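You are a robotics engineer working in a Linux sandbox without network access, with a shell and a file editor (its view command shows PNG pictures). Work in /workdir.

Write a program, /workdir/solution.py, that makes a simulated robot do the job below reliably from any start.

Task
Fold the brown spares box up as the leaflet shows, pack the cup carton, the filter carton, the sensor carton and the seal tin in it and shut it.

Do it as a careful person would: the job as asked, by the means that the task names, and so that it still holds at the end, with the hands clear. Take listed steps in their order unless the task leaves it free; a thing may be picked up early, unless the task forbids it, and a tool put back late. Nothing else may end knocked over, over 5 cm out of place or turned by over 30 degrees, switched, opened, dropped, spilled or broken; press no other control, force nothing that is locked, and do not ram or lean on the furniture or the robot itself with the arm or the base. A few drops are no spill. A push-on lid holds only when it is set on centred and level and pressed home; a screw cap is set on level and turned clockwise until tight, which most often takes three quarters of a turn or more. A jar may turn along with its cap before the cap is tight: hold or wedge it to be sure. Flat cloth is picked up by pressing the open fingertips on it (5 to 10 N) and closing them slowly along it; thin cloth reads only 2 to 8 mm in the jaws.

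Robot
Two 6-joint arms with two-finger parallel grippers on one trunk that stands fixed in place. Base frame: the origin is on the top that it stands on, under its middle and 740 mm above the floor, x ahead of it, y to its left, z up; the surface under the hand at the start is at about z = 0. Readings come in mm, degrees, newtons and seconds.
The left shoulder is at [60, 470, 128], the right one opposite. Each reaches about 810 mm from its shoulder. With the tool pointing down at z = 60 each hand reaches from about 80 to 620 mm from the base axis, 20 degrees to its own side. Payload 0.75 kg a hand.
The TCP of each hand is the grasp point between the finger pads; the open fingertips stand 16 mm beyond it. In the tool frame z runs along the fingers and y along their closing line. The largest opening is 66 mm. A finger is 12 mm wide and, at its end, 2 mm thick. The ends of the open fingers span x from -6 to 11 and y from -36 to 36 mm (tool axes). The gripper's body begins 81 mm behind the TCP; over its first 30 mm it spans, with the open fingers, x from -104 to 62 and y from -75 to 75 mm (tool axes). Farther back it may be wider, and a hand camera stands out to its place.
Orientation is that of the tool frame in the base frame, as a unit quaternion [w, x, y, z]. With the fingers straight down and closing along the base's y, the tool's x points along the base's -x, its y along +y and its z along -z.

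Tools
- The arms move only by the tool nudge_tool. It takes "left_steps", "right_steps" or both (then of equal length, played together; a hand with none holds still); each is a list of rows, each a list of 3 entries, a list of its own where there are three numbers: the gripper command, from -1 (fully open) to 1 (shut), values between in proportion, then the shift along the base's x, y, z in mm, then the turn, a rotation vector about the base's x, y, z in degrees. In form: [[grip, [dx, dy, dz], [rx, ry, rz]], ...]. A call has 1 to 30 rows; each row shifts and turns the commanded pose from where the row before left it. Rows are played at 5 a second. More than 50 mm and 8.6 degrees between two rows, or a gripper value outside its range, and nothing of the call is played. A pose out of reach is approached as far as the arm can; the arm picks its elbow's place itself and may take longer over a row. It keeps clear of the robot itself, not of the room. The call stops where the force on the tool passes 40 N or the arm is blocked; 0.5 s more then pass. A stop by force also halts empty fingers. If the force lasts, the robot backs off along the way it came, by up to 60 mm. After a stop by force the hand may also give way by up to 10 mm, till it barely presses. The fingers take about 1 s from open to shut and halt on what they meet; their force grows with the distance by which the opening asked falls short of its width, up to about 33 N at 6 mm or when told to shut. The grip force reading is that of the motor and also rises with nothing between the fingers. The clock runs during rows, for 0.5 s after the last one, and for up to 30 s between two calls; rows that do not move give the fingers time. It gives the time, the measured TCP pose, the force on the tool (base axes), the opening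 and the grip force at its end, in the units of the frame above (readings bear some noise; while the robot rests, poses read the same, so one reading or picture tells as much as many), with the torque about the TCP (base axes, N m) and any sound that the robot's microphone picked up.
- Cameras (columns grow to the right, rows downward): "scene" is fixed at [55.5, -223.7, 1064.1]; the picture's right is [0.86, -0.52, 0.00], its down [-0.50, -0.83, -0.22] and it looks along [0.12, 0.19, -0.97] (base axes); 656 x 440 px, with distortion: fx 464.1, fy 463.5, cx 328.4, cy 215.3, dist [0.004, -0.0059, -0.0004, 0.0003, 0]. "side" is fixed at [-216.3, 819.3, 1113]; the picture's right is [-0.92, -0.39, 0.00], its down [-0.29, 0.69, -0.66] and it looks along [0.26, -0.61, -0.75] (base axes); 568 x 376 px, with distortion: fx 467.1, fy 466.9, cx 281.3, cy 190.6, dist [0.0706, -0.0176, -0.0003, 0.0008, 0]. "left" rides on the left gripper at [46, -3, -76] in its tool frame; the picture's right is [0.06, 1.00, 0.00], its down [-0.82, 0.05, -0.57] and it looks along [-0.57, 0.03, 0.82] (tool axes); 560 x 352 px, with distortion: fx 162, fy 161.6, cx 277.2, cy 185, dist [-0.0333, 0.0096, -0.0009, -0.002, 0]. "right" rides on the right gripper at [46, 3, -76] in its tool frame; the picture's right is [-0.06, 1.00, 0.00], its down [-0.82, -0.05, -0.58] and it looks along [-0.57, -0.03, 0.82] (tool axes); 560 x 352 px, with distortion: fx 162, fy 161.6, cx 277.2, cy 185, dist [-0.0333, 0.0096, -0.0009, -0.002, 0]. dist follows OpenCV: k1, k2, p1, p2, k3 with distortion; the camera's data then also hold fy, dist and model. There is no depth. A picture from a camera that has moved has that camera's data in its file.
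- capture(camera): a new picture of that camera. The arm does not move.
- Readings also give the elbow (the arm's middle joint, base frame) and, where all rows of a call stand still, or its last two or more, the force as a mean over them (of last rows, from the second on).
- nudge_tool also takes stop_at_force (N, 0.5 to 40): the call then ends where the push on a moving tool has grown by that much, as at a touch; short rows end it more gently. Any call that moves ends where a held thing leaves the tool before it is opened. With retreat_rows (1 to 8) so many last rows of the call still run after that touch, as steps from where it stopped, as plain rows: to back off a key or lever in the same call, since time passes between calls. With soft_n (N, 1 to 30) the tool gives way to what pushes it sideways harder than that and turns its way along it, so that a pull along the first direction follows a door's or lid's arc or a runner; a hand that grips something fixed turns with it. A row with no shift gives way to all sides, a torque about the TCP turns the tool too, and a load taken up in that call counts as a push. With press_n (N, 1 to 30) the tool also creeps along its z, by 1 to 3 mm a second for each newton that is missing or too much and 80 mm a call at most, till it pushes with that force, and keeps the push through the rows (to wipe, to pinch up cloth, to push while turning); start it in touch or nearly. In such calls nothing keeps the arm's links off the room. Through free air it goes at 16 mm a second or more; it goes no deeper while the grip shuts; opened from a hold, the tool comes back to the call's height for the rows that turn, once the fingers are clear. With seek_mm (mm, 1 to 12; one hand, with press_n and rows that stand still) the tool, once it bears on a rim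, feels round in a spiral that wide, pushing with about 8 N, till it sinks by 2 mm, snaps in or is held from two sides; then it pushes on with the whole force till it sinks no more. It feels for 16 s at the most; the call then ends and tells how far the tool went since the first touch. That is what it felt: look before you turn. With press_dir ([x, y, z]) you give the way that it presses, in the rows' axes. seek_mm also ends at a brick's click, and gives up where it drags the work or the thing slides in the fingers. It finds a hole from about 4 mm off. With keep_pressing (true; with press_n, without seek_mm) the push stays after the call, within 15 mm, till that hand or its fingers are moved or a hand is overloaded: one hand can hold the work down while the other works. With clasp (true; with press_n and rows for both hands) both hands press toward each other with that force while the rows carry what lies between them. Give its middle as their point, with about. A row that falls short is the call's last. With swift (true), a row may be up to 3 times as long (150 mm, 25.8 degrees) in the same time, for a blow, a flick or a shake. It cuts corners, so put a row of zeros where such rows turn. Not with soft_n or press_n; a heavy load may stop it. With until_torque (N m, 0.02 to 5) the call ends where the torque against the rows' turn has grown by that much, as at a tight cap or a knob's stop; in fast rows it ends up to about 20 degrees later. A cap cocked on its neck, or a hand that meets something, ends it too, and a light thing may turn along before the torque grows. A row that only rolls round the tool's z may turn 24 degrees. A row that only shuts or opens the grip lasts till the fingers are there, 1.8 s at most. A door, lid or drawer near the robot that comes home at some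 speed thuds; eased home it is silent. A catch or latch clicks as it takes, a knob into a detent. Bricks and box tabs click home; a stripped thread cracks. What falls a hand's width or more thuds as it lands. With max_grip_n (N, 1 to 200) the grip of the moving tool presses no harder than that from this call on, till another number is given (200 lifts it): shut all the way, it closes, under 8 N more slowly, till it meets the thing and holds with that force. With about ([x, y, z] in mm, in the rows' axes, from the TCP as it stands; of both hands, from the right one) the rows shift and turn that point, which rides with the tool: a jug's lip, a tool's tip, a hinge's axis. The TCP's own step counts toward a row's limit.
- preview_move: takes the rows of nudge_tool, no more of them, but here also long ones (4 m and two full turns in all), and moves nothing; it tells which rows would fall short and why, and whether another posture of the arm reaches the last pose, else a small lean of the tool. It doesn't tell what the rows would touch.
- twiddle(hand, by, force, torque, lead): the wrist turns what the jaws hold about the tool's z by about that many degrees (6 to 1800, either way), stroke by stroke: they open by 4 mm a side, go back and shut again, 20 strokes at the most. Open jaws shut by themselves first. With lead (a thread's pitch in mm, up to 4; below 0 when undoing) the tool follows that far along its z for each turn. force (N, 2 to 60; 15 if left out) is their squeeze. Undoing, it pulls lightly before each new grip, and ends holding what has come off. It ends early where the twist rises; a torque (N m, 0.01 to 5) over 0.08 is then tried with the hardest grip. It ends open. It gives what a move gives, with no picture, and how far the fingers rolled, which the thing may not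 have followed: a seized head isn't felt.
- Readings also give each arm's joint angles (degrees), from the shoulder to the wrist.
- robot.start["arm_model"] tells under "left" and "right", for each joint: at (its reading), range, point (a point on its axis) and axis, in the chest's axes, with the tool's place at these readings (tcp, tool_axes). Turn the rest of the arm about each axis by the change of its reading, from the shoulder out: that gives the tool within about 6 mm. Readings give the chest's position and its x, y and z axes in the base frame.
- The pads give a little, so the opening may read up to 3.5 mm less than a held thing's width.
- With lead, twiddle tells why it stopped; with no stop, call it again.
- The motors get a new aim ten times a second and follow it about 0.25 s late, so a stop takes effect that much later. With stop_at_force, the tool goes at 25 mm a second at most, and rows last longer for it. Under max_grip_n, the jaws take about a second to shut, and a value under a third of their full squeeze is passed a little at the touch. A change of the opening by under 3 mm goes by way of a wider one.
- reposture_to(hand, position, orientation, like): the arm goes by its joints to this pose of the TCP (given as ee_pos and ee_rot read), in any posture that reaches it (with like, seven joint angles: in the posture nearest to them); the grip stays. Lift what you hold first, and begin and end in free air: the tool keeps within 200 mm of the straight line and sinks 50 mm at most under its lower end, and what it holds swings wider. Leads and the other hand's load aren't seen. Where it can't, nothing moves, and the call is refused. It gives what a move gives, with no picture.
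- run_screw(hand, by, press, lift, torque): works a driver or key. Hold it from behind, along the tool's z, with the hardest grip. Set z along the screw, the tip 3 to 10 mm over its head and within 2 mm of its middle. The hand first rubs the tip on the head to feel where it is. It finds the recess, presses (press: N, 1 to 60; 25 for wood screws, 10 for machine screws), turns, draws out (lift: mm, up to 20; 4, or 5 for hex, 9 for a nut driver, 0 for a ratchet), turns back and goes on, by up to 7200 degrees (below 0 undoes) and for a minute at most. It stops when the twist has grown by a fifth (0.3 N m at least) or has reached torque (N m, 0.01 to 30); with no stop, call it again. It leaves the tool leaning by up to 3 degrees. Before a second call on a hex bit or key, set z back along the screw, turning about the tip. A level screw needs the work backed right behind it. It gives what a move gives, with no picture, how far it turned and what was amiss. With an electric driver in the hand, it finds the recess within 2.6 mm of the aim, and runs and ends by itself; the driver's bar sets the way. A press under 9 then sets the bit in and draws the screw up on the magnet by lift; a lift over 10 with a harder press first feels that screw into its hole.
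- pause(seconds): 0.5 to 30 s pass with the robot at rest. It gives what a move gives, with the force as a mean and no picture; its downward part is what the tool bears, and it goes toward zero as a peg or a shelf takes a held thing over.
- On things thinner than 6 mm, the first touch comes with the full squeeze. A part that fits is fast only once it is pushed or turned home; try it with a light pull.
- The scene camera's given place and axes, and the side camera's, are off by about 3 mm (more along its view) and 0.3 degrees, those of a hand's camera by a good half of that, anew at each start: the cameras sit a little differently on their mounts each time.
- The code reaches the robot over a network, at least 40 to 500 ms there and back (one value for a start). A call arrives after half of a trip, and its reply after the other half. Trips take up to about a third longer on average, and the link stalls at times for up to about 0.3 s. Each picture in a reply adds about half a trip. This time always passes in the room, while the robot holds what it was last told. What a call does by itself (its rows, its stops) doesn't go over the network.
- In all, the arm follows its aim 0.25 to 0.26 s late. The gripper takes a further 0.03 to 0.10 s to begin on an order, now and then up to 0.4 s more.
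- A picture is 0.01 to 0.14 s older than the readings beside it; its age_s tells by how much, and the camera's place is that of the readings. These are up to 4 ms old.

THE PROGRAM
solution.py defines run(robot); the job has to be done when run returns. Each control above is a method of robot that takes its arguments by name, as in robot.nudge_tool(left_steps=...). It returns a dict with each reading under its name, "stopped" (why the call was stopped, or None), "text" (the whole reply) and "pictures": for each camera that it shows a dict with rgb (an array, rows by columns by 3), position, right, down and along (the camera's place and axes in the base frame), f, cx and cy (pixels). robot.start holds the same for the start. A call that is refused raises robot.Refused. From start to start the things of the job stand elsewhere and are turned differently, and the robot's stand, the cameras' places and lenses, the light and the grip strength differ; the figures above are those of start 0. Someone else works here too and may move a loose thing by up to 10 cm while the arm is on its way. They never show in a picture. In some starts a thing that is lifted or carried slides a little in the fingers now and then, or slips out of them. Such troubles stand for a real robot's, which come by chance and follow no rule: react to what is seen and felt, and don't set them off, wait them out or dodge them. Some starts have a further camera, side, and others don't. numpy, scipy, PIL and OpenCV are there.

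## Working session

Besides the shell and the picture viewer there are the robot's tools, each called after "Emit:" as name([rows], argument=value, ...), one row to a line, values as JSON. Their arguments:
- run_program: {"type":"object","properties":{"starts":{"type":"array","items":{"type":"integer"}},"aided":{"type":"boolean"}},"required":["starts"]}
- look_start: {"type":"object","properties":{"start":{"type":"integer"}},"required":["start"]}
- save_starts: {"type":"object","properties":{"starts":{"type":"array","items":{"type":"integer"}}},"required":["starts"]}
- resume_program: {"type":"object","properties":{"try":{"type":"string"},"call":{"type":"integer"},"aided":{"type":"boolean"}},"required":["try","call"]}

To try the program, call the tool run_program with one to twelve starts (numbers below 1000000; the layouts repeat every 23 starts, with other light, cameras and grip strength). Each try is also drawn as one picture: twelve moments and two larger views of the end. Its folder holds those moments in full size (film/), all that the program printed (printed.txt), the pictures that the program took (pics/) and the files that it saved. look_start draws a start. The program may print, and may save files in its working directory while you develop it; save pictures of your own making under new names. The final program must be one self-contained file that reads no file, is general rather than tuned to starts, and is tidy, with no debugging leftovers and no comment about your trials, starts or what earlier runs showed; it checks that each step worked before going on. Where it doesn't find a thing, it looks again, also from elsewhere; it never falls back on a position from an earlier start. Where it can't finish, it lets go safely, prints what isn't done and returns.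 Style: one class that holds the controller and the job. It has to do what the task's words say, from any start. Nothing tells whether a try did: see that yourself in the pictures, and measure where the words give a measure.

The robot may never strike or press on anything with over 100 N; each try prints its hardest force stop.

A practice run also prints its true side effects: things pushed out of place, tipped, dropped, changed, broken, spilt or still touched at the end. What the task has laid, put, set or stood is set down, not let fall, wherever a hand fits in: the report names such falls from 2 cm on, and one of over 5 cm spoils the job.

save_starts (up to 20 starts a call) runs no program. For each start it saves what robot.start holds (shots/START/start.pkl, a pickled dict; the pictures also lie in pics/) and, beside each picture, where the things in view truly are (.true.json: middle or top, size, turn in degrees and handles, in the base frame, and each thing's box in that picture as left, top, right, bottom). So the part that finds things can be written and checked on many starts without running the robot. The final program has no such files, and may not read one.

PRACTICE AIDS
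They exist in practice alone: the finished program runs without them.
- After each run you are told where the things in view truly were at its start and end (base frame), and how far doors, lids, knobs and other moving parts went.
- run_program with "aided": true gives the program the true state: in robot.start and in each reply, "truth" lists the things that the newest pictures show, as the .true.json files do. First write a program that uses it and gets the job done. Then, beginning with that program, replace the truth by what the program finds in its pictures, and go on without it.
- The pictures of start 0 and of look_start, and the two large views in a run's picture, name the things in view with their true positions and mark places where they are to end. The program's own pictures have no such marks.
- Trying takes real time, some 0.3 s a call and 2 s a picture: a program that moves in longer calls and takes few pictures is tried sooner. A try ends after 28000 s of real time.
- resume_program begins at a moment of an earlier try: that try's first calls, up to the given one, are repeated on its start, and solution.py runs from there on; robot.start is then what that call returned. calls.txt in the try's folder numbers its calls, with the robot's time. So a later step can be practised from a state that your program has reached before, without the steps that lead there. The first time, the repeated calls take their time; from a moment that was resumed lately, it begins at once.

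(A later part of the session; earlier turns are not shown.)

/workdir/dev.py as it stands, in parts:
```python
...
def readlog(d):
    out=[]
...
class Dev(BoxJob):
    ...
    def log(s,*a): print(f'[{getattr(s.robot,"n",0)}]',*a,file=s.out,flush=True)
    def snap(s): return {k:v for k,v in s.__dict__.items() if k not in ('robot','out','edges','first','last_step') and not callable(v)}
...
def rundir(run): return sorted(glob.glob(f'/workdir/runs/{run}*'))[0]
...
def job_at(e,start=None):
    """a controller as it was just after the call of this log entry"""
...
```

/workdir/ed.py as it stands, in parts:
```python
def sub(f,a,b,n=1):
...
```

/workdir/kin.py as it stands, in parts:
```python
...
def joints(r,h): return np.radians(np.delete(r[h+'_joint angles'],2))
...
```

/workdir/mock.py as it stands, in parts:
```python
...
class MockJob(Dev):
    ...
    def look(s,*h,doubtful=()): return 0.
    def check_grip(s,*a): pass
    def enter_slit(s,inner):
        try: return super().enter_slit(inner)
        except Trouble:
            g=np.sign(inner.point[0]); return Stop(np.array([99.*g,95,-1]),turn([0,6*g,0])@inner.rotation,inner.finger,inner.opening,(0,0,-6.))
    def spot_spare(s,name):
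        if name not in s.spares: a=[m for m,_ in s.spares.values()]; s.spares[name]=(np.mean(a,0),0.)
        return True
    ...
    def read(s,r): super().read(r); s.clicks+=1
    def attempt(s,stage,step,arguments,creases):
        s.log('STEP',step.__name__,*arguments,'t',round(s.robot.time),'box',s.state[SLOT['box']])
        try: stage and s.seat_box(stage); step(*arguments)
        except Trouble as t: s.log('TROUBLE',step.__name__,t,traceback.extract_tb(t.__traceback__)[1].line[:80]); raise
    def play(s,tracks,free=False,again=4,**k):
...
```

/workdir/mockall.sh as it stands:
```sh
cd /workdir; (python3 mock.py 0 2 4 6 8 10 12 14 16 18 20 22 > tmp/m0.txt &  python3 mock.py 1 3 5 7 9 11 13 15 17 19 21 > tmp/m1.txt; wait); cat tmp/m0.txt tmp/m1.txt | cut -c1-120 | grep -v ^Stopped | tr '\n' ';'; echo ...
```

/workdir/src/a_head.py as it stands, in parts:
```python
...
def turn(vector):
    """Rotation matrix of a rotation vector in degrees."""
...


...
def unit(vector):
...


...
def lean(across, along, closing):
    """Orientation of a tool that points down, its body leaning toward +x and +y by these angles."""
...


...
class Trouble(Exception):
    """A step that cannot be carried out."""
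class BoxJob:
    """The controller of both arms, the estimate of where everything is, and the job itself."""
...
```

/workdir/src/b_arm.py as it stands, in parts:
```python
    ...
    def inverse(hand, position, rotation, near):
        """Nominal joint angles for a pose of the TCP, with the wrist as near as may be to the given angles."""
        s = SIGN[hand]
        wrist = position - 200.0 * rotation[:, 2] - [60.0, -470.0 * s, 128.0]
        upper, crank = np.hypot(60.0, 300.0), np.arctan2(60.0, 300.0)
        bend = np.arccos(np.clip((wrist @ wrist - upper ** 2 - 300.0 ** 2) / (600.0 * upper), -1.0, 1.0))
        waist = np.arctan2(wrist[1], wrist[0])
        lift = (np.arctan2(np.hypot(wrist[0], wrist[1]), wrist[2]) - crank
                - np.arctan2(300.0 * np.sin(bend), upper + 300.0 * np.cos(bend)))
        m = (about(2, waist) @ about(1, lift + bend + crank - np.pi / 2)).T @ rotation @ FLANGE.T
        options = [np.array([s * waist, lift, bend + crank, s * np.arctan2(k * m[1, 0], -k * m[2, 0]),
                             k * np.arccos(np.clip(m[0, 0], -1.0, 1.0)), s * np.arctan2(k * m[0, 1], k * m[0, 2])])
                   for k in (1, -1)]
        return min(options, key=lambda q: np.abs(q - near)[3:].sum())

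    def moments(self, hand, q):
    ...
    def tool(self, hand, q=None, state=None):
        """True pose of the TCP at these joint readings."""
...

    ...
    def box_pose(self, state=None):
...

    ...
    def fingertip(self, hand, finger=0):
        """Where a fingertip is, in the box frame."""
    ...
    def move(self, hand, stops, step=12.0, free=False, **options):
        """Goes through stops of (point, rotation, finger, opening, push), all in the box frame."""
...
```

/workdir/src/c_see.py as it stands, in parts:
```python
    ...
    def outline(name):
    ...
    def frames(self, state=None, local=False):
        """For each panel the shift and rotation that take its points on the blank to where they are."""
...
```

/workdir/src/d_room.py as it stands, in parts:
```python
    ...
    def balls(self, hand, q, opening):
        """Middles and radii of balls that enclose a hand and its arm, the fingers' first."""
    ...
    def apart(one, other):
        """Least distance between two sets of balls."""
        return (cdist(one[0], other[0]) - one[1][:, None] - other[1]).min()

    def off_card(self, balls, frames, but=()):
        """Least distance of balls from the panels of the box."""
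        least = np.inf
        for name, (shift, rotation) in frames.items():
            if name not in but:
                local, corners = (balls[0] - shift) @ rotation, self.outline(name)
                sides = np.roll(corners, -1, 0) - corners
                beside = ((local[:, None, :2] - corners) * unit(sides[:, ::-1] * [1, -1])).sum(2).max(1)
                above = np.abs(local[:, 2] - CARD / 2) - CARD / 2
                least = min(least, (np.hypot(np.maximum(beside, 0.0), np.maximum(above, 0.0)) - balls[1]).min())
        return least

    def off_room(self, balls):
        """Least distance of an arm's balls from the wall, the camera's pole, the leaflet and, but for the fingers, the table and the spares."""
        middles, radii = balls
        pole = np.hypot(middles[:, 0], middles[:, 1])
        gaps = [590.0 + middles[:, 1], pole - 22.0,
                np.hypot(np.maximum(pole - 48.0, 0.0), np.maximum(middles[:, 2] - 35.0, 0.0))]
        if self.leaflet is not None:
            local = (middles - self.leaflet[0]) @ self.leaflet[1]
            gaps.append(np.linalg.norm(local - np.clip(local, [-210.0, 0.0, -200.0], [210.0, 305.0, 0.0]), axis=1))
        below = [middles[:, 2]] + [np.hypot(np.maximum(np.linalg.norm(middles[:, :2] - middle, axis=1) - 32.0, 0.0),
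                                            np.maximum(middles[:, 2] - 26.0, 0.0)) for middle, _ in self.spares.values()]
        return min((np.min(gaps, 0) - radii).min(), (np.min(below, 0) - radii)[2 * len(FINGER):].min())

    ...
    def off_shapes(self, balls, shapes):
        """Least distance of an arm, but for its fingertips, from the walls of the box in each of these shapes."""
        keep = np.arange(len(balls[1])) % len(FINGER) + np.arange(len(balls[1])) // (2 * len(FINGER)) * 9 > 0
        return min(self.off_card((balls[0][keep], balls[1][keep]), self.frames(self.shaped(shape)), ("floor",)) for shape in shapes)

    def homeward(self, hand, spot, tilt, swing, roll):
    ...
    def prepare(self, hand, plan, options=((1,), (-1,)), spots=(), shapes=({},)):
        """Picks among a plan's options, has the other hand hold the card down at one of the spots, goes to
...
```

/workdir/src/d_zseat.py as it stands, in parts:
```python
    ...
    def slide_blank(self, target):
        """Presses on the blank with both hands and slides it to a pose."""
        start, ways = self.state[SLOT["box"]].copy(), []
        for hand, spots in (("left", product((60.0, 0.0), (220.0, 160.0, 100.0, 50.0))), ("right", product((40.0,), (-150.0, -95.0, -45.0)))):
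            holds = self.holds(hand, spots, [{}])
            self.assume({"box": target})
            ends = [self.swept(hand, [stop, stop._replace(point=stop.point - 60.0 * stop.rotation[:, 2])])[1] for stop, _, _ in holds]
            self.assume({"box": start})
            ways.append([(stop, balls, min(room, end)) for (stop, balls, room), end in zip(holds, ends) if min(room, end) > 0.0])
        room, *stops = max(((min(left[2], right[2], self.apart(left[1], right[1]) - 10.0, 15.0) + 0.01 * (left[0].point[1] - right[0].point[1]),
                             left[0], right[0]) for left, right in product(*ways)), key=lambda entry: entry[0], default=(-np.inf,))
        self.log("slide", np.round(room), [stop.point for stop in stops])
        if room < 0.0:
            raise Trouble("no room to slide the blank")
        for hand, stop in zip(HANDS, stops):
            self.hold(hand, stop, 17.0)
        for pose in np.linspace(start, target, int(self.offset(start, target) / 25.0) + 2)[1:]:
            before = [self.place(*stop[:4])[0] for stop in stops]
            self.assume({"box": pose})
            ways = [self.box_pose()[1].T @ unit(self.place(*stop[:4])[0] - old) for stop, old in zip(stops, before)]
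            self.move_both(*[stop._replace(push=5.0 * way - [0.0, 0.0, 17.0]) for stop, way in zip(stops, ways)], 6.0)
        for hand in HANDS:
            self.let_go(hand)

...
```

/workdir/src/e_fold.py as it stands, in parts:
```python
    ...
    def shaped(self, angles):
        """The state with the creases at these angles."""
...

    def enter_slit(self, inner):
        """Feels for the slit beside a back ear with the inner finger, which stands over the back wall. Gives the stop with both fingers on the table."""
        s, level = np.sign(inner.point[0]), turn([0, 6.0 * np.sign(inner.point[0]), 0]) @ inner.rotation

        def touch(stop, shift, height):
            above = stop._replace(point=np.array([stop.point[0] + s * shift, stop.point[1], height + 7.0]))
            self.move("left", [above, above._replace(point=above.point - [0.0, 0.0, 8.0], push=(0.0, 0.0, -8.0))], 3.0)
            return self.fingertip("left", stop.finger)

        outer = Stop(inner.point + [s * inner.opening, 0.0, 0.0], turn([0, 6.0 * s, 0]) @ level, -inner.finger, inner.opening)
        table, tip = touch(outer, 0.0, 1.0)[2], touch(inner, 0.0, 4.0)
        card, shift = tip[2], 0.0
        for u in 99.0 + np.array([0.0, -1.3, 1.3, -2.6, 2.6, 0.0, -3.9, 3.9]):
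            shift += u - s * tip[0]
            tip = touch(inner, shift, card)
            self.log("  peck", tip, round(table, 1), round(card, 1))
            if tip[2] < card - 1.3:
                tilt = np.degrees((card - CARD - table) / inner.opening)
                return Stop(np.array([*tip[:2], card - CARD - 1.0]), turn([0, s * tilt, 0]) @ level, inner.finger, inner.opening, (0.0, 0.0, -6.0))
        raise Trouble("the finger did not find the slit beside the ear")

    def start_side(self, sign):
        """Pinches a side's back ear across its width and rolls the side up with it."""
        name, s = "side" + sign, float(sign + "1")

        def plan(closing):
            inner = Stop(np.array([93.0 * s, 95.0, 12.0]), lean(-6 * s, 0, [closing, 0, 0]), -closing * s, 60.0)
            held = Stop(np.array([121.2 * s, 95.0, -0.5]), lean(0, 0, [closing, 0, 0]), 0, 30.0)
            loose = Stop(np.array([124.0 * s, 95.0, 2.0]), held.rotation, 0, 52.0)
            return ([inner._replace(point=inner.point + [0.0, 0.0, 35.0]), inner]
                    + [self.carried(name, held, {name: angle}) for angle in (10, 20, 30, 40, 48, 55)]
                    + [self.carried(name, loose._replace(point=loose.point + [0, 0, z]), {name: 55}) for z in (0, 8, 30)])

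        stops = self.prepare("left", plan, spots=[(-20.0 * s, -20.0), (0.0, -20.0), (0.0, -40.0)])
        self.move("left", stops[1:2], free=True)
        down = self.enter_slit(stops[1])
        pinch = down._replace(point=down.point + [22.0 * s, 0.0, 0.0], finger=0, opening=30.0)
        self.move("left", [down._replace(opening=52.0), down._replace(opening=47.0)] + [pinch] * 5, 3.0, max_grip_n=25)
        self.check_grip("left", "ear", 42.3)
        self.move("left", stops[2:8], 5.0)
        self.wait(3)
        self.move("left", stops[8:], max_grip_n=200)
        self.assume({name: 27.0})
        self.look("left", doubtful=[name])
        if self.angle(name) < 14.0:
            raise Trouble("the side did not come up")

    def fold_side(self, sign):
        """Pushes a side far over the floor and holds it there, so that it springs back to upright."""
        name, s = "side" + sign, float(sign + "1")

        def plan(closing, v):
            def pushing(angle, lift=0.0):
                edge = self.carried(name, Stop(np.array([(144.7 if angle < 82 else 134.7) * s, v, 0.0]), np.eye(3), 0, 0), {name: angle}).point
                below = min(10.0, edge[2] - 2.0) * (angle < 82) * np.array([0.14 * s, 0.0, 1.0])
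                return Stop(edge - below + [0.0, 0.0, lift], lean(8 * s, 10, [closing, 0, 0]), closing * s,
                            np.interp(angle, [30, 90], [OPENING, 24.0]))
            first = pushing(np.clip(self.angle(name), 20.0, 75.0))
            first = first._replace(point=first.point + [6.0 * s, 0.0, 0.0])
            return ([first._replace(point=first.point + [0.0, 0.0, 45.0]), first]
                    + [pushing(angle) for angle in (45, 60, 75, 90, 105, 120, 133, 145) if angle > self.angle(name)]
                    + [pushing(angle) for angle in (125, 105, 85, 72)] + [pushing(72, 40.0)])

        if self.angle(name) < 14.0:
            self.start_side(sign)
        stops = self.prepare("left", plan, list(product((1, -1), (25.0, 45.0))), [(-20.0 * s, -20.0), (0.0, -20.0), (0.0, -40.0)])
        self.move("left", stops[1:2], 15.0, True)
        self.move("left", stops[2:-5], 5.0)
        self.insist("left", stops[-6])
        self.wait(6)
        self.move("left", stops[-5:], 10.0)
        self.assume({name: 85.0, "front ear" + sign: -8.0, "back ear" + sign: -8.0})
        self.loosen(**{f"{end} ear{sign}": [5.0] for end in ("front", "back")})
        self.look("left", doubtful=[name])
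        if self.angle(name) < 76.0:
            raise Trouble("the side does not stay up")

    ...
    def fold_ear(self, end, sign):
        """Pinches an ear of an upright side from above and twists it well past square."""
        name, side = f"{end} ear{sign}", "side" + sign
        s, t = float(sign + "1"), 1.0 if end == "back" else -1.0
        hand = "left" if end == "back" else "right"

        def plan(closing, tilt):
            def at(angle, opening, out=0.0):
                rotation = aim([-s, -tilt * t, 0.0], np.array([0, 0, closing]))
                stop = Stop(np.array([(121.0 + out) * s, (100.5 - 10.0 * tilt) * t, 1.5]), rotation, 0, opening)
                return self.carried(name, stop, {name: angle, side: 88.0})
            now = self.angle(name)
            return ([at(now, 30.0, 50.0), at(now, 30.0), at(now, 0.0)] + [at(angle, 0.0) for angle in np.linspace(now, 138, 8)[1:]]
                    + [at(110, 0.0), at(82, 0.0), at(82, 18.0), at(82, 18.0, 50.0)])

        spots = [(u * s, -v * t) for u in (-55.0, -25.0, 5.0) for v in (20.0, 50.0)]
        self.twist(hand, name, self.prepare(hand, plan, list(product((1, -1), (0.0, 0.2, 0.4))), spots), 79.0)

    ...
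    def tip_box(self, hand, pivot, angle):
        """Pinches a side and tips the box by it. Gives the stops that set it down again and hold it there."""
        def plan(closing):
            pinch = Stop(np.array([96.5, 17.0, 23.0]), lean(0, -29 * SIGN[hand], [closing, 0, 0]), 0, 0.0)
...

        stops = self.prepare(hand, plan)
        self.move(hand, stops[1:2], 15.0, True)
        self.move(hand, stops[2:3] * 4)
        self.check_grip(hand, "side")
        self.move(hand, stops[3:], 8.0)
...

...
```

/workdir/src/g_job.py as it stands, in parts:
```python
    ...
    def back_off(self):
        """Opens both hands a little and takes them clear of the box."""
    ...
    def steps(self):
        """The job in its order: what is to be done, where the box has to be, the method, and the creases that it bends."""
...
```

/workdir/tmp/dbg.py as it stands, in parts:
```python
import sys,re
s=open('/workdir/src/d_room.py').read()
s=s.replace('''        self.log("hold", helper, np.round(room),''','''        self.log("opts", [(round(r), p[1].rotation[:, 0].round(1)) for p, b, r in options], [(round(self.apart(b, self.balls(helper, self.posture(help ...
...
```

View /workdir/tmp/a.png

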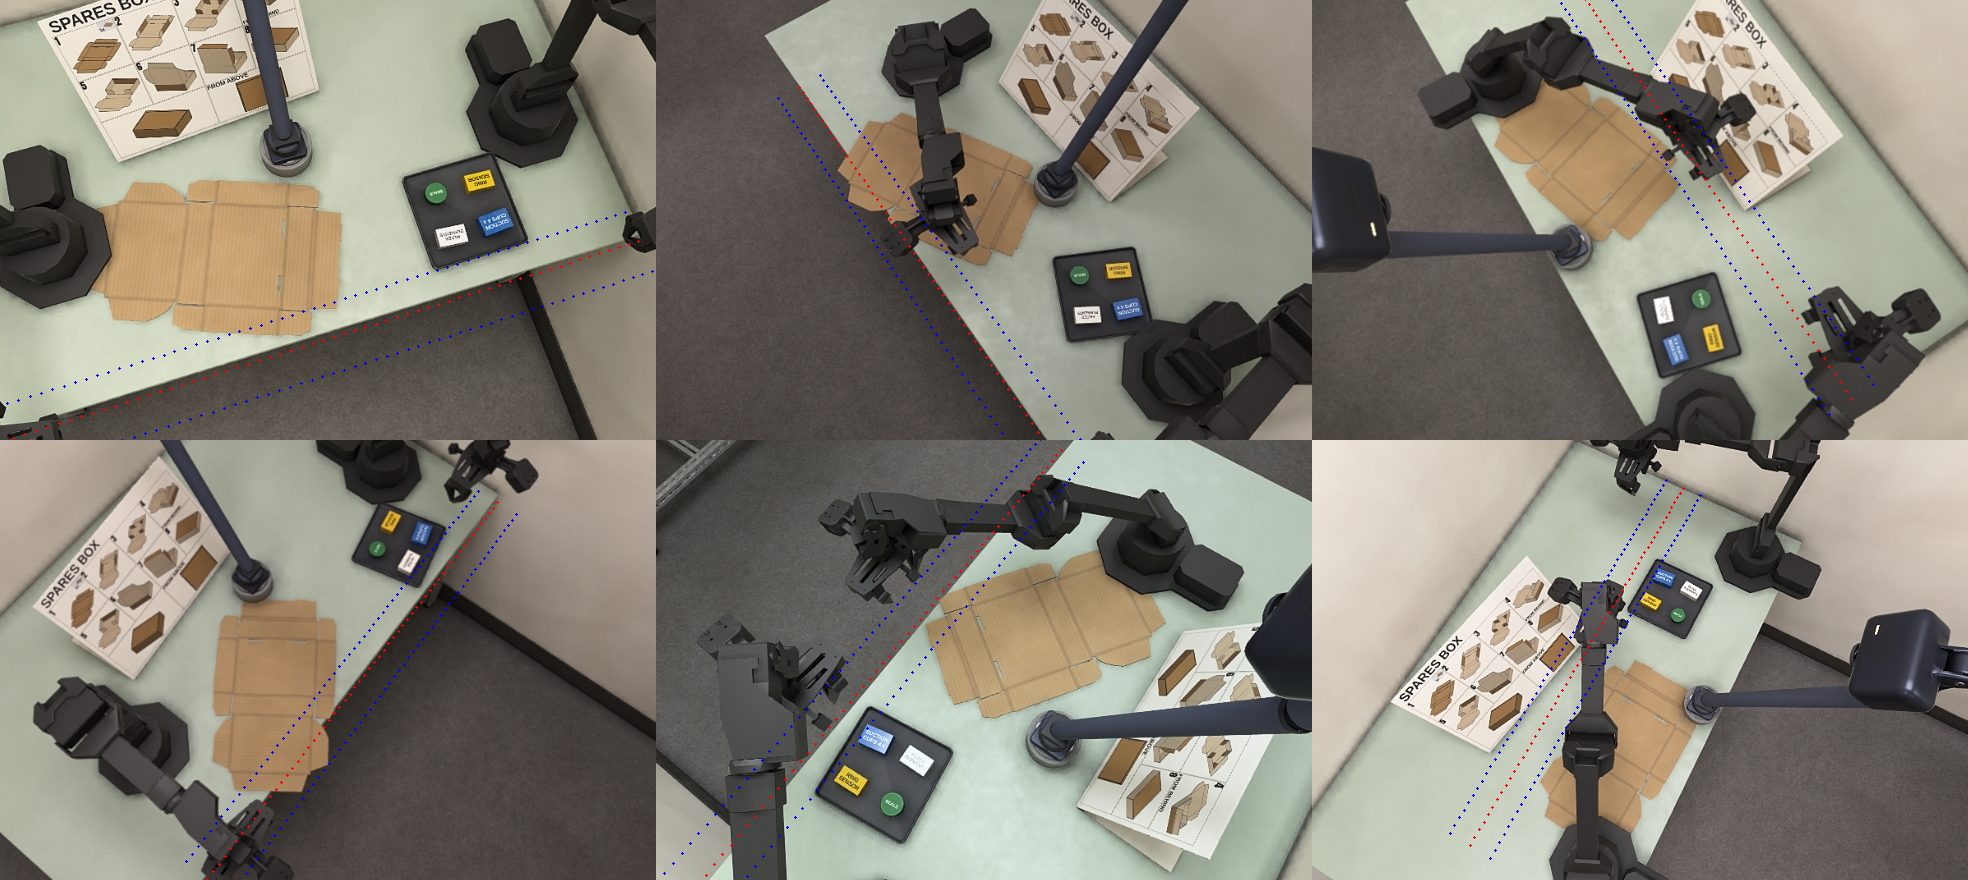

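```bash
cd /workdir; cat > tmp/d2.py <<'E'
import sys; sys.path.insert(0,'/workdir')
from dev import *
for run in ('041_start5','041_start0','034_start10'):
    d=rundir(run); L=readlog(d)
    for c,e in enumerate(L):
        if e[0]=='nudge_tool':
            j=job_at(e); b=[j.balls(h,j.joints[h],j.width[h]) for h in HANDS]; D=cdist(b[0][0],b[1][0])-b[0][1][:,None]-b[1][1]
            if D.min()<22: print(run[4:],c,e[4][1:3],round(D.min()),np.unravel_index(D.argmin(),D.shape)[0].item(),np.unravel_index(D.argmin(),D.shape)[1].item(),'other arm' in e[2]['text'],[(j.box_pose()[1].T@j.tool(h)[1])[:,0].round(1) for h in HANDS])
E
python3 tmp/d2.py | cut -c1-170
```

```text
start5 167 [('start_side', 18), ('move', 4)] 16 20 17 False [array([-0.,  1., -0.]), array([-0.5,  0.8,  0.4])]
start5 169 [('start_side', 20), ('move', 4)] 11 20 18 False [array([-0.,  1., -0.]), array([-0.5,  0.8,  0.4])]
start5 194 [('slide_blank', 15), ('hold', 3)] 9 20 18 False [array([ 0.5,  0.8, -0.3]), array([-0.4,  0.9,  0.2])]
start5 195 [('slide_blank', 15), ('hold', 4)] 22 13 18 False [array([ 0.5,  0.8, -0.3]), array([-0.4,  0.9,  0.2])]
start5 249 [('start_side', 18), ('move', 4)] 19 20 17 False [array([0., 1., 0.]), array([-0.5,  0.8,  0.4])]
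start5 251 [('start_side', 20), ('move', 4)] 13 20 17 False [array([0., 1., 0.]), array([-0.5,  0.8,  0.4])]
start5 320 [('twist', 5), ('move', 4)] 16 18 18 False [array([-0.9, -0.5,  0. ]), array([ 0.9,  0.4, -0.2])]
start5 321 [('twist', 5), ('move', 4)] 5 18 18 False [array([-0.9, -0.5,  0. ]), array([ 0.7,  0.7, -0.2])]
start5 350 [('move', 4)] 9 20 13 False [array([-0. ,  0.9, -0.5]), array([-1.,  0.,  0.])]
start5 351 [('move', 4)] 13 20 13 False [array([-0. ,  0.9, -0.5]), array([-1.,  0.,  0.])]
start5 352 [('move', 4)] 12 19 13 False [array([-0. ,  0.9, -0.5]), array([-1.,  0.,  0.])]
start5 353 [('move', 4)] 1 20 22 False [array([-0. ,  0.9, -0.5]), array([-1.,  0.,  0.])]
start5 354 [('release', 3), ('move', 4)] -1 19 13 True [array([-0. ,  0.9, -0.5]), array([-1., -0.,  0.])]
start5 355 [('release', 3), ('move', 4)] -3 19 13 True [array([-0. ,  0.9, -0.4]), array([-1., -0.,  0.])]
start5 356 [('release', 3), ('move', 4)] -8 19 13 False [array([-0. ,  0.9, -0.4]), array([-1.,  0.,  0.])]
start5 357 [('release', 4), ('move', 4)] -19 20 13 False [array([-0. ,  0.9, -0.5]), array([-1., -0.,  0.])]
start5 359 [('park', 3), ('withdraw', 2)] -12 20 13 False [array([-0. ,  0.9, -0.5]), array([-1.,  0.,  0.])]
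start5 360 [('release', 3), ('move', 4)] -13 20 13 False [array([-0. ,  0.9, -0.5]), array([-1.,  0.,  0.])]
start5 364 [('release', 4), ('move', 4)] -4 20 13 False [array([-0. ,  0.9, -0.5]), array([-1.,  0.,  0.])]
start5 425 [('move', 4)] 14 20 13 False [array([-0. ,  0.9, -0.5]), array([-1., -0.,  0.])]
start5 426 [('move', 4)] 6 20 13 False [array([-0. ,  0.9, -0.5]), array([-1., -0.,  0.])]
start5 427 [('move', 4)] 8 19 13 False [array([-0. ,  0.9, -0.5]), array([-1.,  0.,  0.])]
start5 428 [('move', 4)] 5 20 22 False [array([-0. ,  0.9, -0.5]), array([-1.,  0.,  0.])]
start5 429 [('move', 4)] 1 20 22 False [array([-0. ,  0.9, -0.5]), array([-1.,  0.,  0.])]
start5 430 [('release', 3), ('move', 4)] 1 20 22 True [array([-0. ,  0.9, -0.5]), array([-1.,  0.,  0.])]
start5 431 [('release', 3), ('move', 4)] 0 20 22 True [array([-0. ,  0.9, -0.5]), array([-1.,  0.,  0.])]
start5 432 [('release', 3), ('move', 4)] -2 19 13 False [array([-0. ,  0.9, -0.5]), array([-1.,  0.,  0.])]
start5 433 [('release', 4), ('move', 4)] -19 20 13 False [array([-0. ,  0.9, -0.5]), array([-1.,  0.,  0.])]
start0 75 [('start_side', 18), ('move', 4)] 20 20 18 False [array([-0.,  1., -0.]), array([-0.5,  0.8,  0.4])]
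start0 77 [('start_side', 20), ('move', 4)] 12 20 18 False [array([-0.,  1.,  0.]), array([-0.5,  0.8,  0.4])]
start0 102 [('slide_blank', 15), ('hold', 3)] 8 20 18 False [array([ 0.5,  0.9, -0.3]), array([-0.4,  0.9,  0.2])]
start0 126 [('start_side', 18), ('move', 4)] 19 20 17 False [array([0., 1., 0.]), array([-0.5,  0.8,  0.4])]
start0 128 [('start_side', 20), ('move', 4)] 12 20 17 False [array([0., 1., 0.]), array([-0.5,  0.8,  0.4])]
start0 196 [('twist', 5), ('move', 4)] 7 14 18 False [array([-1. ,  0.3, -0. ]), array([ 0.8,  0.4, -0.3])]
start0 197 [('twist', 5), ('move', 4)] 15 14 17 False [array([-1. ,  0.3, -0. ]), array([ 0.6,  0.7, -0.3])]
start0 201 [('withdraw', 1), ('let_go', 6)] 19 14 14 False [array([-1. ,  0.3, -0. ]), array([ 0.9, -0.1, -0.3])]
start0 226 [('move', 4)] 8 20 13 False [array([-0. ,  0.9, -0.5]), array([-1.,  0.,  0.])]
start0 227 [('move', 4)] 12 20 13 False [array([-0. ,  0.9, -0.5]), array([-1.,  0.,  0.])]
start0 228 [('move', 4)] 11 19 13 False [array([-0. ,  0.9, -0.5]), array([-1.,  0.,  0.])]
start0 229 [('move', 4)] 0 20 22 False [array([-0. ,  0.9, -0.5]), array([-1.,  0., -0.])]
start0 230 [('release', 3), ('move', 4)] 0 20 22 False [array([ 0. ,  0.9, -0.5]), array([-1.,  0., -0.])]
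start10 37 [('start_side', 19), ('move', 4)] 20 20 18 False [array([-0.,  1., -0.]), array([-0.5,  0.8,  0.4])]
start10 38 [('start_side', 19), ('move', 4)] 20 20 17 False [array([ 0.,  1., -0.]), array([-0.5,  0.8,  0.4])]
start10 40 [('start_side', 21), ('move', 4)] 13 20 18 False [array([ 0.,  1., -0.]), array([-0.5,  0.8,  0.4])]
start10 66 [('start_side', 19), ('move', 4)] 9 20 18 False [array([-0.,  1.,  0.]), array([-0.5,  0.8,  0.4])]
start10 67 [('start_side', 19), ('move', 4)] 17 20 17 False [array([ 0.,  1., -0.]), array([-0.5,  0.8,  0.4])]
start10 69 [('start_side', 21), ('move', 4)] 13 20 17 False [array([ 0.,  1., -0.]), array([-0.5,  0.8,  0.4])]
start10 73 [('release', 3), ('move', 4)] 12 20 17 False [array([ 0.,  1., -0.]), array([-0.5,  0.8,  0.4])]
start10 98 [('start_side', 21), ('move', 4)] 21 20 17 False [array([-0.,  1., -0.]), array([-0.5,  0.8,  0.4])]
start10 187 [('move', 4)] 7 20 13 False [array([ 0. ,  0.9, -0.5]), array([-1., -0.,  0.])]
start10 188 [('move', 4)] 6 20 13 False [array([ 0. ,  0.9, -0.5]), array([-1., -0.,  0.])]
start10 189 [('move', 4)] 11 19 13 False [array([ 0. ,  0.9, -0.5]), array([-1., -0.,  0.])]
start10 190 [('move', 4)] 5 20 22 False [array([ 0. ,  0.9, -0.5]), array([-1., -0.,  0.])]
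start10 191 [('lock_front', 4), ('move', 4)] 7 19 13 False [array([ 0. ,  0.9, -0.5]), array([-1., -0.,  0.])]
start10 192 [('lock_front', 6), ('move', 4)] 7 19 13 False [array([ 0. ,  0.9, -0.5]), array([-1., -0.,  0.])]
start10 193 [('lock_front', 10), ('move', 4)] 10 20 13 False [array([ 0. ,  0.9, -0.5]), array([-1.,  0.,  0.])]
start10 194 [('lock_front', 10), ('move', 4)] 4 19 13 False [array([ 0. ,  0.9, -0.5]), array([-1., -0.,  0.])]
start10 195 [('lock_front', 10), ('move', 4)] -9 20 22 False [array([-0. ,  0.9, -0.5]), array([-1., -0.,  0.])]
start10 196 [('lock_front', 10), ('move', 4)] 8 20 13 False [array([-0. ,  0.9, -0.5]), array([-1., -0., -0.])]
start10 197 [('lock_front', 10), ('move', 4)] 5 19 13 False [array([ 0. ,  0.9, -0.5]), array([-1., -0.,  0.])]
start10 198 [('lock_front', 10), ('move', 4)] -8 20 22 False [array([ 0. ,  0.9, -0.5]), array([-1., -0.,  0.])]
start10 199 [('lock_front', 10), ('move', 4)] 7 20 13 False [array([ 0. ,  0.9, -0.5]), array([-1., -0.,  0.])]
start10 200 [('lock_front', 10), ('move', 4)] 4 19 13 False [array([ 0. ,  0.9, -0.5]), array([-1., -0.,  0.])]
start10 201 [('lock_front', 10), ('move', 4)] -7 20 22 False [array([ 0. ,  0.9, -0.5]), array([-1., -0.,  0.])]
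start10 202 [('lock_front', 10), ('move', 4)] 7 20 13 False [array([ 0. ,  0.9, -0.5]), array([-1.,  0.,  0.])]
start10 203 [('lock_front', 10), ('move', 4)] 4 19 13 False [array([ 0. ,  0.9, -0.5]), array([-1., -0.,  0.])]
start10 204 [('lock_front', 10), ('move', 4)] -8 20 22 False [array([ 0. ,  0.9, -0.5]), array([-1., -0.,  0.])]
start10 205 [('release', 3), ('move', 4)] -4 20 22 False [array([ 0. ,  0.9, -0.5]), array([-1., -0.,  0.])]
start10 206 [('release', 4), ('move', 4)] 11 20 23 False [array([ 0. ,  0.9, -0.5]), array([-1., -0.,  0.])]
start10 207 [('release', 3), ('move', 4)] 11 20 23 False [array([ 0. ,  0.9, -0.5]), array([-1., -0.,  0.])]
start10 208 [('release', 4), ('move', 4)] 10 20 22 False [array([ 0. ,  0.9, -0.5]), array([-1., -0.,  0.])]
start10 236 [('move', 4)] 14 20 13 False [array([-0. ,  0.9, -0.5]), array([-1., -0.,  0.])]
start10 237 [('move', 4)] 15 20 13 False [array([-0. ,  0.9, -0.5]), array([-1., -0.,  0.])]
start10 238 [('move', 4)] 15 19 13 False [array([-0. ,  0.9, -0.5]), array([-1., -0.,  0.])]
start10 239 [('move', 4)] 1 20 22 False [array([-0. ,  0.9, -0.5]), array([-1., -0.,  0.])]
start10 240 [('lock_front', 4), ('move', 4)] 2 19 13 False [array([-0. ,  0.9, -0.5]), array([-1., -0.,  0.])]
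start10 241 [('lock_front', 6), ('move', 4)] 2 19 13 False [array([-0. ,  0.9, -0.5]), array([-1., -0.,  0.])]
start10 242 [('lock_front', 10), ('move', 4)] 4 20 13 False [array([-0. ,  0.9, -0.5]), array([-1., -0.,  0.])]
start10 243 [('lock_front', 10), ('move', 4)] 0 19 13 False [array([-0. ,  0.9, -0.5]), array([-1., -0.,  0.])]
start10 244 [('lock_front', 13), ('move', 4)] 1 19 13 False [array([-0. ,  0.9, -0.5]), array([-1., -0.,  0.])]
start10 245 [('release', 3), ('move', 4)] 0 19 13 False [array([-0. ,  0.9, -0.5]), array([-1., -0.,  0.])]
start10 324 [('twist', 5), ('move', 4)] 22 20 20 False [array([-0.5,  0.9,  0.1]), array([-0.2, -1. , -0.2])]
start10 325 [('twist', 5), ('move', 4)] 20 20 20 False [array([-0.7,  0.7,  0.2]), array([-0.2, -1. , -0.2])]
start10 364 [('twist', 5), ('move', 4)] 19 20 20 False [array([ 0.5,  0.9, -0. ]), array([-0.2, -0.9, -0.2])]
```

```bash
cd /workdir; cat ed.py; python3 - <<'E'
from ed import sub
s=open('src/e_fold.py').read()
a=s.index('    def enter_slit'); b=s.index('    def start_side')
s=s[:a]+'''    def enter_slit(self, inner):
        """Feels for the slit beside a back ear with the inner finger, stepping it out by the jaws alone. Gives the stop at which it sank in."""
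        s, opening, card = np.sign(inner.point[0]), inner.opening, CARD + 1.0
        for count, u in enumerate(99.0 + np.array([0.0, -1.3, 1.3, -2.6, 2.6, 0.0, -3.9, 3.9, 0.0])):
            above = inner._replace(point=np.array([inner.point[0] + s * (inner.opening - opening) / 2, inner.point[1], card + 6.0]), opening=opening)
            self.move("left", [above] * 3 + [above._replace(point=above.point - [0.0, 0.0, 7.0], push=(0.0, 0.0, -7.0))], 3.0)
            tip = self.fingertip("left", inner.finger)
            self.log("  peck", tip, round(card, 1), self.width["left"])
            if count and tip[2] < card - 1.3:
                return inner._replace(point=np.array([*tip[:2], card - CARD - 1.0]), opening=opening, push=(0.0, 0.0, -6.0))
            card = card if count else tip[2]
            self.move("left", [above], 3.0)
            opening = np.clip(opening + 2.0 * (s * tip[0] - u), 48.0, OPENING)
        raise Trouble("the finger did not find the slit beside the ear")

'''+s[b:]
open('src/e_fold.py','w').write(s)
sub('e_','np.array([93.0 * s, 95.0, 12.0]), lean(-6 * s, 0, [closing, 0, 0]), -closing * s, 60.0)','np.array([94.0 * s, 95.0, 12.0]), lean(-5 * s, 0, [closing, 0, 0]), -closing * s, OPENING)')
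sub('e_','''        stops = self.prepare("left", plan, spots=[(-20.0 * s, -20.0), (0.0, -20.0), (0.0, -40.0)])''','''        stops = self.prepare("left", plan, spots=[(-20.0 * s, -20.0), (0.0, -40.0), (0.0, -60.0)])''')
sub('e_','''        pinch = down._replace(point=down.point + [22.0 * s, 0.0, 0.0], finger=0, opening=30.0)
        self.move("left", [down._replace(opening=52.0), down._replace(opening=47.0)] + [pinch] * 5, 3.0, max_grip_n=25)
''','''        level = down._replace(rotation=turn([0, 4.0 * s, 0]) @ down.rotation, opening=46.0)
        pinch = level._replace(point=down.point + [22.0 * s, 0.0, 0.4], finger=0, opening=30.0)
        self.move("left", [down._replace(opening=down.opening / 2 + 24.0), down._replace(opening=48.0), level] + [pinch] * 5, 3.0, max_grip_n=25)
''')
sub('e_','''list(product((1, -1), (25.0, 45.0))), [(-20.0 * s, -20.0), (0.0, -20.0), (0.0, -40.0)])''','''list(product((1, -1), (25.0, 45.0))), [(-20.0 * s, -20.0), (0.0, -40.0), (0.0, -60.0)])''')
sub('e_','''        spots = [(u * s, -v * t) for u in (-55.0, -25.0, 5.0) for v in (20.0, 50.0)]
''','''        spots = [(u * s, -v * t) for u in (-55.0, 0.0) for v in (20.0, 55.0)] + [(0.0, -100.0 * t), (0.0, -150.0 * t)]
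''')
sub('e_','''        stops = self.prepare(hand, plan)
        self.move(hand, stops[1:2], 15.0, True)
        self.move(hand, stops[2:3] * 4)
        self.check_grip(hand, "side")''','''        stops = self.prepare(hand, plan, [(SIGN[hand],), (-SIGN[hand],)])
        self.move(hand, stops[1:2], 15.0, True)
        self.move(hand, stops[2:3] * 4)
        self.check_grip(hand, "side")''')
sub('d_room','''        return min(self.off_card((balls[0][keep], balls[1][keep]), self.frames(self.shaped(shape)), ("floor",)) for shape in shapes)
''','''        walls = [{name: frame for name, frame in self.frames(self.shaped(shape)).items() if frame[1][2, 2] < 0.99} for shape in shapes]
        return min(self.off_card((balls[0][keep], balls[1][keep]), frames) for frames in walls)
''')
s=open('src/d_room.py').read()
a=s.index('    def off_card'); b=s.index('    def off_room')
s=s[:a]+'''    def off_card(self, balls, frames):
        """Least distance of balls from these panels of the box."""
        least = np.inf
        for name, (shift, rotation) in frames.items():
            local, corners = (balls[0] - shift) @ rotation, self.outline(name)
            sides = np.roll(corners, -1, 0) - corners
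            beside = ((local[:, None, :2] - corners) * unit(sides[:, ::-1] * [1, -1])).sum(2).max(1)
            above = np.abs(local[:, 2] - CARD / 2) - CARD / 2
            least = min(least, (np.hypot(np.maximum(beside, 0.0), np.maximum(above, 0.0)) - balls[1]).min())
        return least

'''+s[b:]
open('src/d_room.py','w').write(s)
sub('d_room','''        """Least distance between two sets of balls."""
        return (cdist(one[0], other[0]) - one[1][:, None] - other[1]).min()''','''        """Least distance between the balls of the two arms, less what the robot itself keeps between them."""
        return (cdist(one[0], other[0]) - one[1][:, None] - other[1]).min() - 8.0''')
sub('b_','''        return min(options, key=lambda q: np.abs(q - near)[3:].sum())
''','''        q = min(options, key=lambda q: np.abs(q - near)[3:].sum())
        return near + (q - near + np.pi) % (2 * np.pi) - np.pi
''')
sub('d_zseat','self.apart(left[1], right[1]) - 10.0, 15.0)','self.apart(left[1], right[1]), 15.0)')
E
grep -n "off_card" src/*.py mock.py | cut -c1-140
```

```text
def sub(f,a,b,n=1):
    f='/workdir/src/'+[x for x in __import__('os').listdir('/workdir/src') if x.startswith(f)][0] if not f.endswith('.py') else f
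    s=open(f).read(); assert s.count(a)==n,(f,a,s.count(a)); open(f,'w').write(s.replace(a,b))
src/d_room.py:18:    def off_card(self, balls, frames):
src/d_room.py:66:            return min(self.apart(balls, other), self.off_room(balls), self.off_card(balls, frames), balls[0][:, 2].min())
src/d_room.py:120:        return min(self.off_card((balls[0][keep], balls[1][keep]), frames) for frames in walls)
src/d_room.py:145:                room = min(room, 3.0 * self.off_card(swept[0], self.frames()))
src/g_job.py:91:                if min(self.off_card(balls, self.frames()), balls[0][:, 2].min()) < 25.0:
mock.py:78:                    b=tuple(map(np.concatenate,zip(*w))); s.log('plan',i,'room',[round(s.off_room(x)) for x in w],'why',s.why(b),
```

```bash
cd /workdir; python3 - <<'E'
s=open('mock.py').read()
s=s.replace("""    def check_grip(s,*a): pass
""","""    def check_grip(s,*a): pass
    def seat_box(s,stage):
        before=s.state[SLOT['box']].copy(); super().seat_box(stage)
        if os.environ.get('NOISE') and np.abs(before-s.state[SLOT['box']]).max()>0:
            s.rng=getattr(s,'rng',None) or np.random.default_rng(int(os.environ['NOISE'])*100+int(os.getcwd().split('/')[-1]))
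            s.state[SLOT['box']]+=unit(s.rng.normal(size=3))*[11,11,4.4]
""")
s=s.replace("""        try: stage and s.seat_box(stage); step(*arguments)
""","""        pickle.dump((s.robot.n,s.snap()),open(f'ck_{[x[2:4] for x in BoxJob.steps(s)].index((step,arguments))}.pkl','wb'))
        try: stage and s.seat_box(stage); step(*arguments)
""").replace("""[1].line[:80]); raise""","""[1].line[:80]); s.back_off()""")
open('mock.py','w').write(s)
E
sed -i 's/grep TROUBLE tmp\/mock\/\*\/out.txt | cut -c10-170/grep "TROUBLE\\|CRASH" tmp\/mock\/*\/out.txt | cut -c10-90/' mockall.sh; time bash mockall.sh
```

```text
0 calls 289 time 780 cpu 29;2 calls 304 time 840 cpu 29;4 calls 315 time 870 cpu 34;6 calls 303 time 819 cpu 32;8 calls 311 time 846 cpu 33;10 calls 314 time 846 cpu 30;12 calls 302 time 822 cpu 33;14 calls 322 time 860 cpu 34;16 calls 305 time 835 cpu 35;18 calls 313 time 858 cpu 34;20 calls 309 time 850 cpu 38;22 calls 327 time 880 cpu 37;1 calls 306 time 811 cpu 31;3 calls 339 time 926 cpu 31;5 calls 303 time 839 cpu 30;7 calls 298 time 827 cpu 32;9 calls 327 time 882 cpu 34;11 calls 327 time 888 cpu 35;13 calls 304 time 819 cpu 33;15 calls 310 time 849 cpu 32;17 calls 327 time 880 cpu 36;19 calls 296 time 817 cpu 34;21 calls 325 time 871 cpu 38;
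0/out.txt:[221] TROUBLE fold_wing the left hand has no room for its work self.twi
0/out.txt:[240] TROUBLE pack the right hand has no room for its work grip = self.
0/out.txt:[247] TROUBLE pack the right hand has no room for its work grip = self.
1/out.txt:[232] TROUBLE fold_wing the left hand has no room for its work self.twi
1/out.txt:[254] TROUBLE pack the right hand has no room for its work grip = self.
1/out.txt:[273] TROUBLE pack the right hand has no room for its work grip = self.
11/out.txt:[278] TROUBLE pack the right hand has no room for its work grip = self
11/out.txt:[285] TROUBLE pack the right hand has no room for its work grip = self
12/out.txt:[133] TROUBLE fold_ear no clear way for the right arm self.twist(hand,
12/out.txt:[247] TROUBLE pack the right hand has no room for its work grip = self
13/out.txt:[134] TROUBLE fold_ear no clear way for the right arm self.twist(hand,
14/out.txt:[289] TROUBLE pack the right hand has no room for its work grip = self
16/out.txt:[263] TROUBLE pack no clear way for the right arm self.travel("right",
19/out.txt:[247] TROUBLE pack the left hand has no room for its work grip = self.
19/out.txt:[254] TROUBLE pack the left hand has no room for its work grip = self.
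2/out.txt:[262] TROUBLE pack the left hand has no room for its work grip = self.c
3/out.txt:[287] TROUBLE pack the right hand has no room for its work grip = self.
3/out.txt:[306] TROUBLE pack the right hand has no room for its work grip = self.
4/out.txt:[243] TROUBLE fold_wing the left hand has no room for its work self.twi
4/out.txt:[276] TROUBLE pack the right hand has no room for its work grip = self.
4/out.txt:[294] TROUBLE pack the right hand has no room for its work grip = self.
5/out.txt:[260] TROUBLE pack the left hand has no room for its work grip = self.c
6/out.txt:[265] TROUBLE pack the right hand has no room for its work grip = self.
6/out.txt:[272] TROUBLE pack the right hand has no room for its work grip = self.
6/out.txt:[277] TROUBLE pack the right hand has no room for its work grip = self.
6/out.txt:[282] TROUBLE pack the right hand has no room for its work grip = self.
7/out.txt:[247] TROUBLE pack the left hand has no room for its work grip = self.c
7/out.txt:[265] TROUBLE pack the left hand has no room for its work grip = self.c
real	6m39.551s
user	12m27.015s
sys	0m1.688s
```

```bash
cd /workdir; for n in 0 1 4; do grep -B9 "TROUBLE fold_wing" tmp/mock/$n/out.txt | grep "STEP\|plan [(]\|choose" | cut -c1-190 | tail -5; done; echo; for n in 0 2 6 11 14; do grep -m1 -B6 "TROUBLE pack" tmp/mock/$n/out.txt | grep "STEP\|plan [(]" | cut -c1-190 | tail -5; done
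```

```text
[221] plan (1, 36) unreachable [  24.   -7.   84.  -30.   52. -230.] [  69.   19.  121.   41.   98. -170.]
[221] plan (1, 45) unreachable [  24.   -3.   75.  -39.   60. -220.] [  75.   27.  119.   42.  107. -170.]
[221] plan (-1, 28) room [-7, -5, -5, 23, 66, 93, 125, 152, 154, 135, 159, 125, 125, 147] why (20, [484.0, 242.0, 221.0], np.float64(32.0)) card 40 apart 26
[221] plan (-1, 36) room [-32, -22, -22, 7, 53, 87, 122, 156, 142, 119, 159, 123, 123, 144] why (20, [500.0, 229.0, 199.0], np.float64(32.0)) card 38 apart 20
[221] plan (-1, 45) room [-32, -32, -32, -8, 39, 80, 118, 156, 132, 104, 159, 119, 119, 139] why (20, [513.0, 212.0, 172.0], np.float64(32.0)) card 35 apart 16
[232] plan (1, 36) unreachable [  19.  -11.   95.  -32.   60. -214.] [  76.    7.  125.   44.   91. -170.]
[232] plan (1, 45) unreachable [  19.   -5.   86.  -37.   68. -207.] [  80.   14.  121.   45.   99. -172.]
[232] plan (-1, 28) room [-13, -28, -28, 3, 48, 73, 105, 132, 143, 123, 139, 106, 106, 127] why (20, [415.0, 275.0, 180.0], np.float64(32.0)) card 40 apart 30
[232] plan (-1, 36) room [-29, -32, -32, -11, 38, 68, 105, 136, 134, 107, 139, 105, 105, 127] why (20, [427.0, 265.0, 161.0], np.float64(32.0)) card 38 apart 21
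[232] plan (-1, 45) room [-32, -32, -32, -25, 25, 62, 102, 136, 126, 93, 139, 103, 103, 124] why (20, [470.0, 280.0, 172.0], np.float64(32.0)) card 35 apart 17
[243] plan (1, 36) unreachable [  24.   -7.   84.  -30.   52. -230.] [  69.   19.  121.   41.   98. -170.]
[243] plan (1, 45) unreachable [  24.   -3.   75.  -39.   60. -220.] [  75.   27.  119.   42.  107. -170.]
[243] plan (-1, 28) room [-13, -12, -12, 13, 53, 84, 114, 143, 153, 135, 148, 114, 114, 137] why (20, [484.0, 242.0, 221.0], np.float64(32.0)) card 40 apart 26
[243] plan (-1, 36) room [-32, -29, -29, -4, 39, 77, 110, 146, 142, 119, 149, 111, 111, 132] why (20, [500.0, 229.0, 199.0], np.float64(32.0)) card 38 apart 20
[243] plan (-1, 45) room [-32, -32, -32, -20, 24, 69, 105, 146, 132, 104, 149, 106, 106, 126] why (20, [513.0, 212.0, 172.0], np.float64(32.0)) card 35 apart 16

[239] STEP pack cup carton t 638 box [190.  20.   0.]
[240] plan (np.float64(79.0), 0.0) unreachable [ 71. -34.  54.   0.  48. 180.] [ 79.  44. 156.   0.  85. 252.]
[240] plan (np.float64(259.0), 180.0) room [-75, -52, -31, -31, -64, 91, 127, 92, 92, 129] why (30, [29.0, -629.0, 380.0], np.float64(36.0)) card 140 apart 99
[240] plan (np.float64(79.0), np.float64(180.0)) unreachable [ 70. -34.  53.   0.  48.  71.] [ 79.  44. 156.   0.  86. 180.]
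[240] plan (np.float64(-101.0), 0.0) room [-75, -52, -31, -31, -64, 78, 87, 87, 87, 87] why (30, [29.0, -629.0, 380.0], np.float64(36.0)) card 140 apart 99
[261] STEP pack sensor carton t 714 box [190.  20.   0.]
[262] plan (np.float64(76.0), 0.0) unreachable [ 42. -33.  72.   0.  48. 146.] [ 70.  35. 155.   0.  77. 250.]
[262] plan (np.float64(256.0), 180.0) room [-23, -7, 8, 8, -15, 84, 120, 68, 68, 120] why (30, [-53.0, -577.0, 385.0], np.float64(36.0)) card 199 apart 99
[262] plan (np.float64(76.0), np.float64(180.0)) unreachable [ 42. -33.  71.   0.  48.  69.] [ 69.  35. 155.   0.  78. 146.]
[262] plan (np.float64(-104.0), 0.0) room [-23, -7, 8, 8, -15, 84, 80, 68, 68, 80] why (30, [-53.0, -577.0, 385.0], np.float64(36.0)) card 199 apart 99
[264] STEP pack cup carton t 702 box [190.  20.   0.]
[265] plan (np.float64(28.0), 0.0) room [-20, 1, 19, 19, -10, 93, 87, 87, 87, 87] why (30, [1.0, -574.0, 403.0], np.float64(36.0)) card 174 apart 99
[265] plan (np.float64(208.0), 180.0) room [-14, 7, 24, 24, -4, 94, 122, 90, 90, 123] why (30, [2.0, -568.0, 406.0], np.float64(36.0)) card 171 apart 99
[265] plan (np.float64(28.0), np.float64(180.0)) unreachable [  61.  -24.   53.    0.   46. -289.] [  71.   44.  148.    0.   86. -147.]
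[265] plan (np.float64(-152.0), 0.0) room [-14, 7, 24, 24, -4, 94, 87, 87, 87, 87] why (30, [2.0, -568.0, 406.0], np.float64(36.0)) card 171 apart 99
[277] STEP pack cup carton t 742 box [190.  20.   0.]
[278] plan (np.float64(-60.0), 0.0) room [-73, -49, -28, -28, -61, 72, 87, 87, 87, 87] why (30, [53.0, -627.0, 384.0], np.float64(36.0)) card 155 apart 99
[278] plan (np.float64(120.0), 180.0) unreachable [ 70. -33.  53.   0.  48.  71.] [ 86.  44. 155.   0.  86. 146.]
[278] plan (np.float64(-60.0), np.float64(-180.0)) room [-73, -49, -28, -28, -61, 92, 110, 78, 78, 111] why (30, [53.0, -627.0, 384.0], np.float64(36.0)) card 155 apart 99
[278] plan (np.float64(120.0), 0.0) unreachable [ 71. -33.  54.   0.  48. 146.] [ 86.  44. 155.   0.  85. 252.]
[288] STEP pack filter carton t 758 box [190.  20.   0.]
[289] plan (np.float64(8.0), 0.0) room [-32, -9, 12, 12, -20, 92, 12, 12, 12, 12] why (30, [35.0, -586.0, 403.0], np.float64(36.0)) card 145 apart 99
[289] plan (np.float64(188.0), 180.0) room [-29, -6, 15, 15, -17, 95, 73, 72, 73, 73] why (30, [32.0, -583.0, 405.0], np.float64(36.0)) card 145 apart 99
[289] plan (np.float64(8.0), np.float64(180.0)) unreachable [  71.  -23.   62.    0.   46. -280.] [  80.   40.  148.    0.   82. -110.]
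[289] plan (np.float64(-172.0), 0.0) room [-29, -6, 15, 15, -17, 95, 12, 12, 12, 12] why (30, [32.0, -583.0, 405.0], np.float64(36.0)) card 145 apart 99
```

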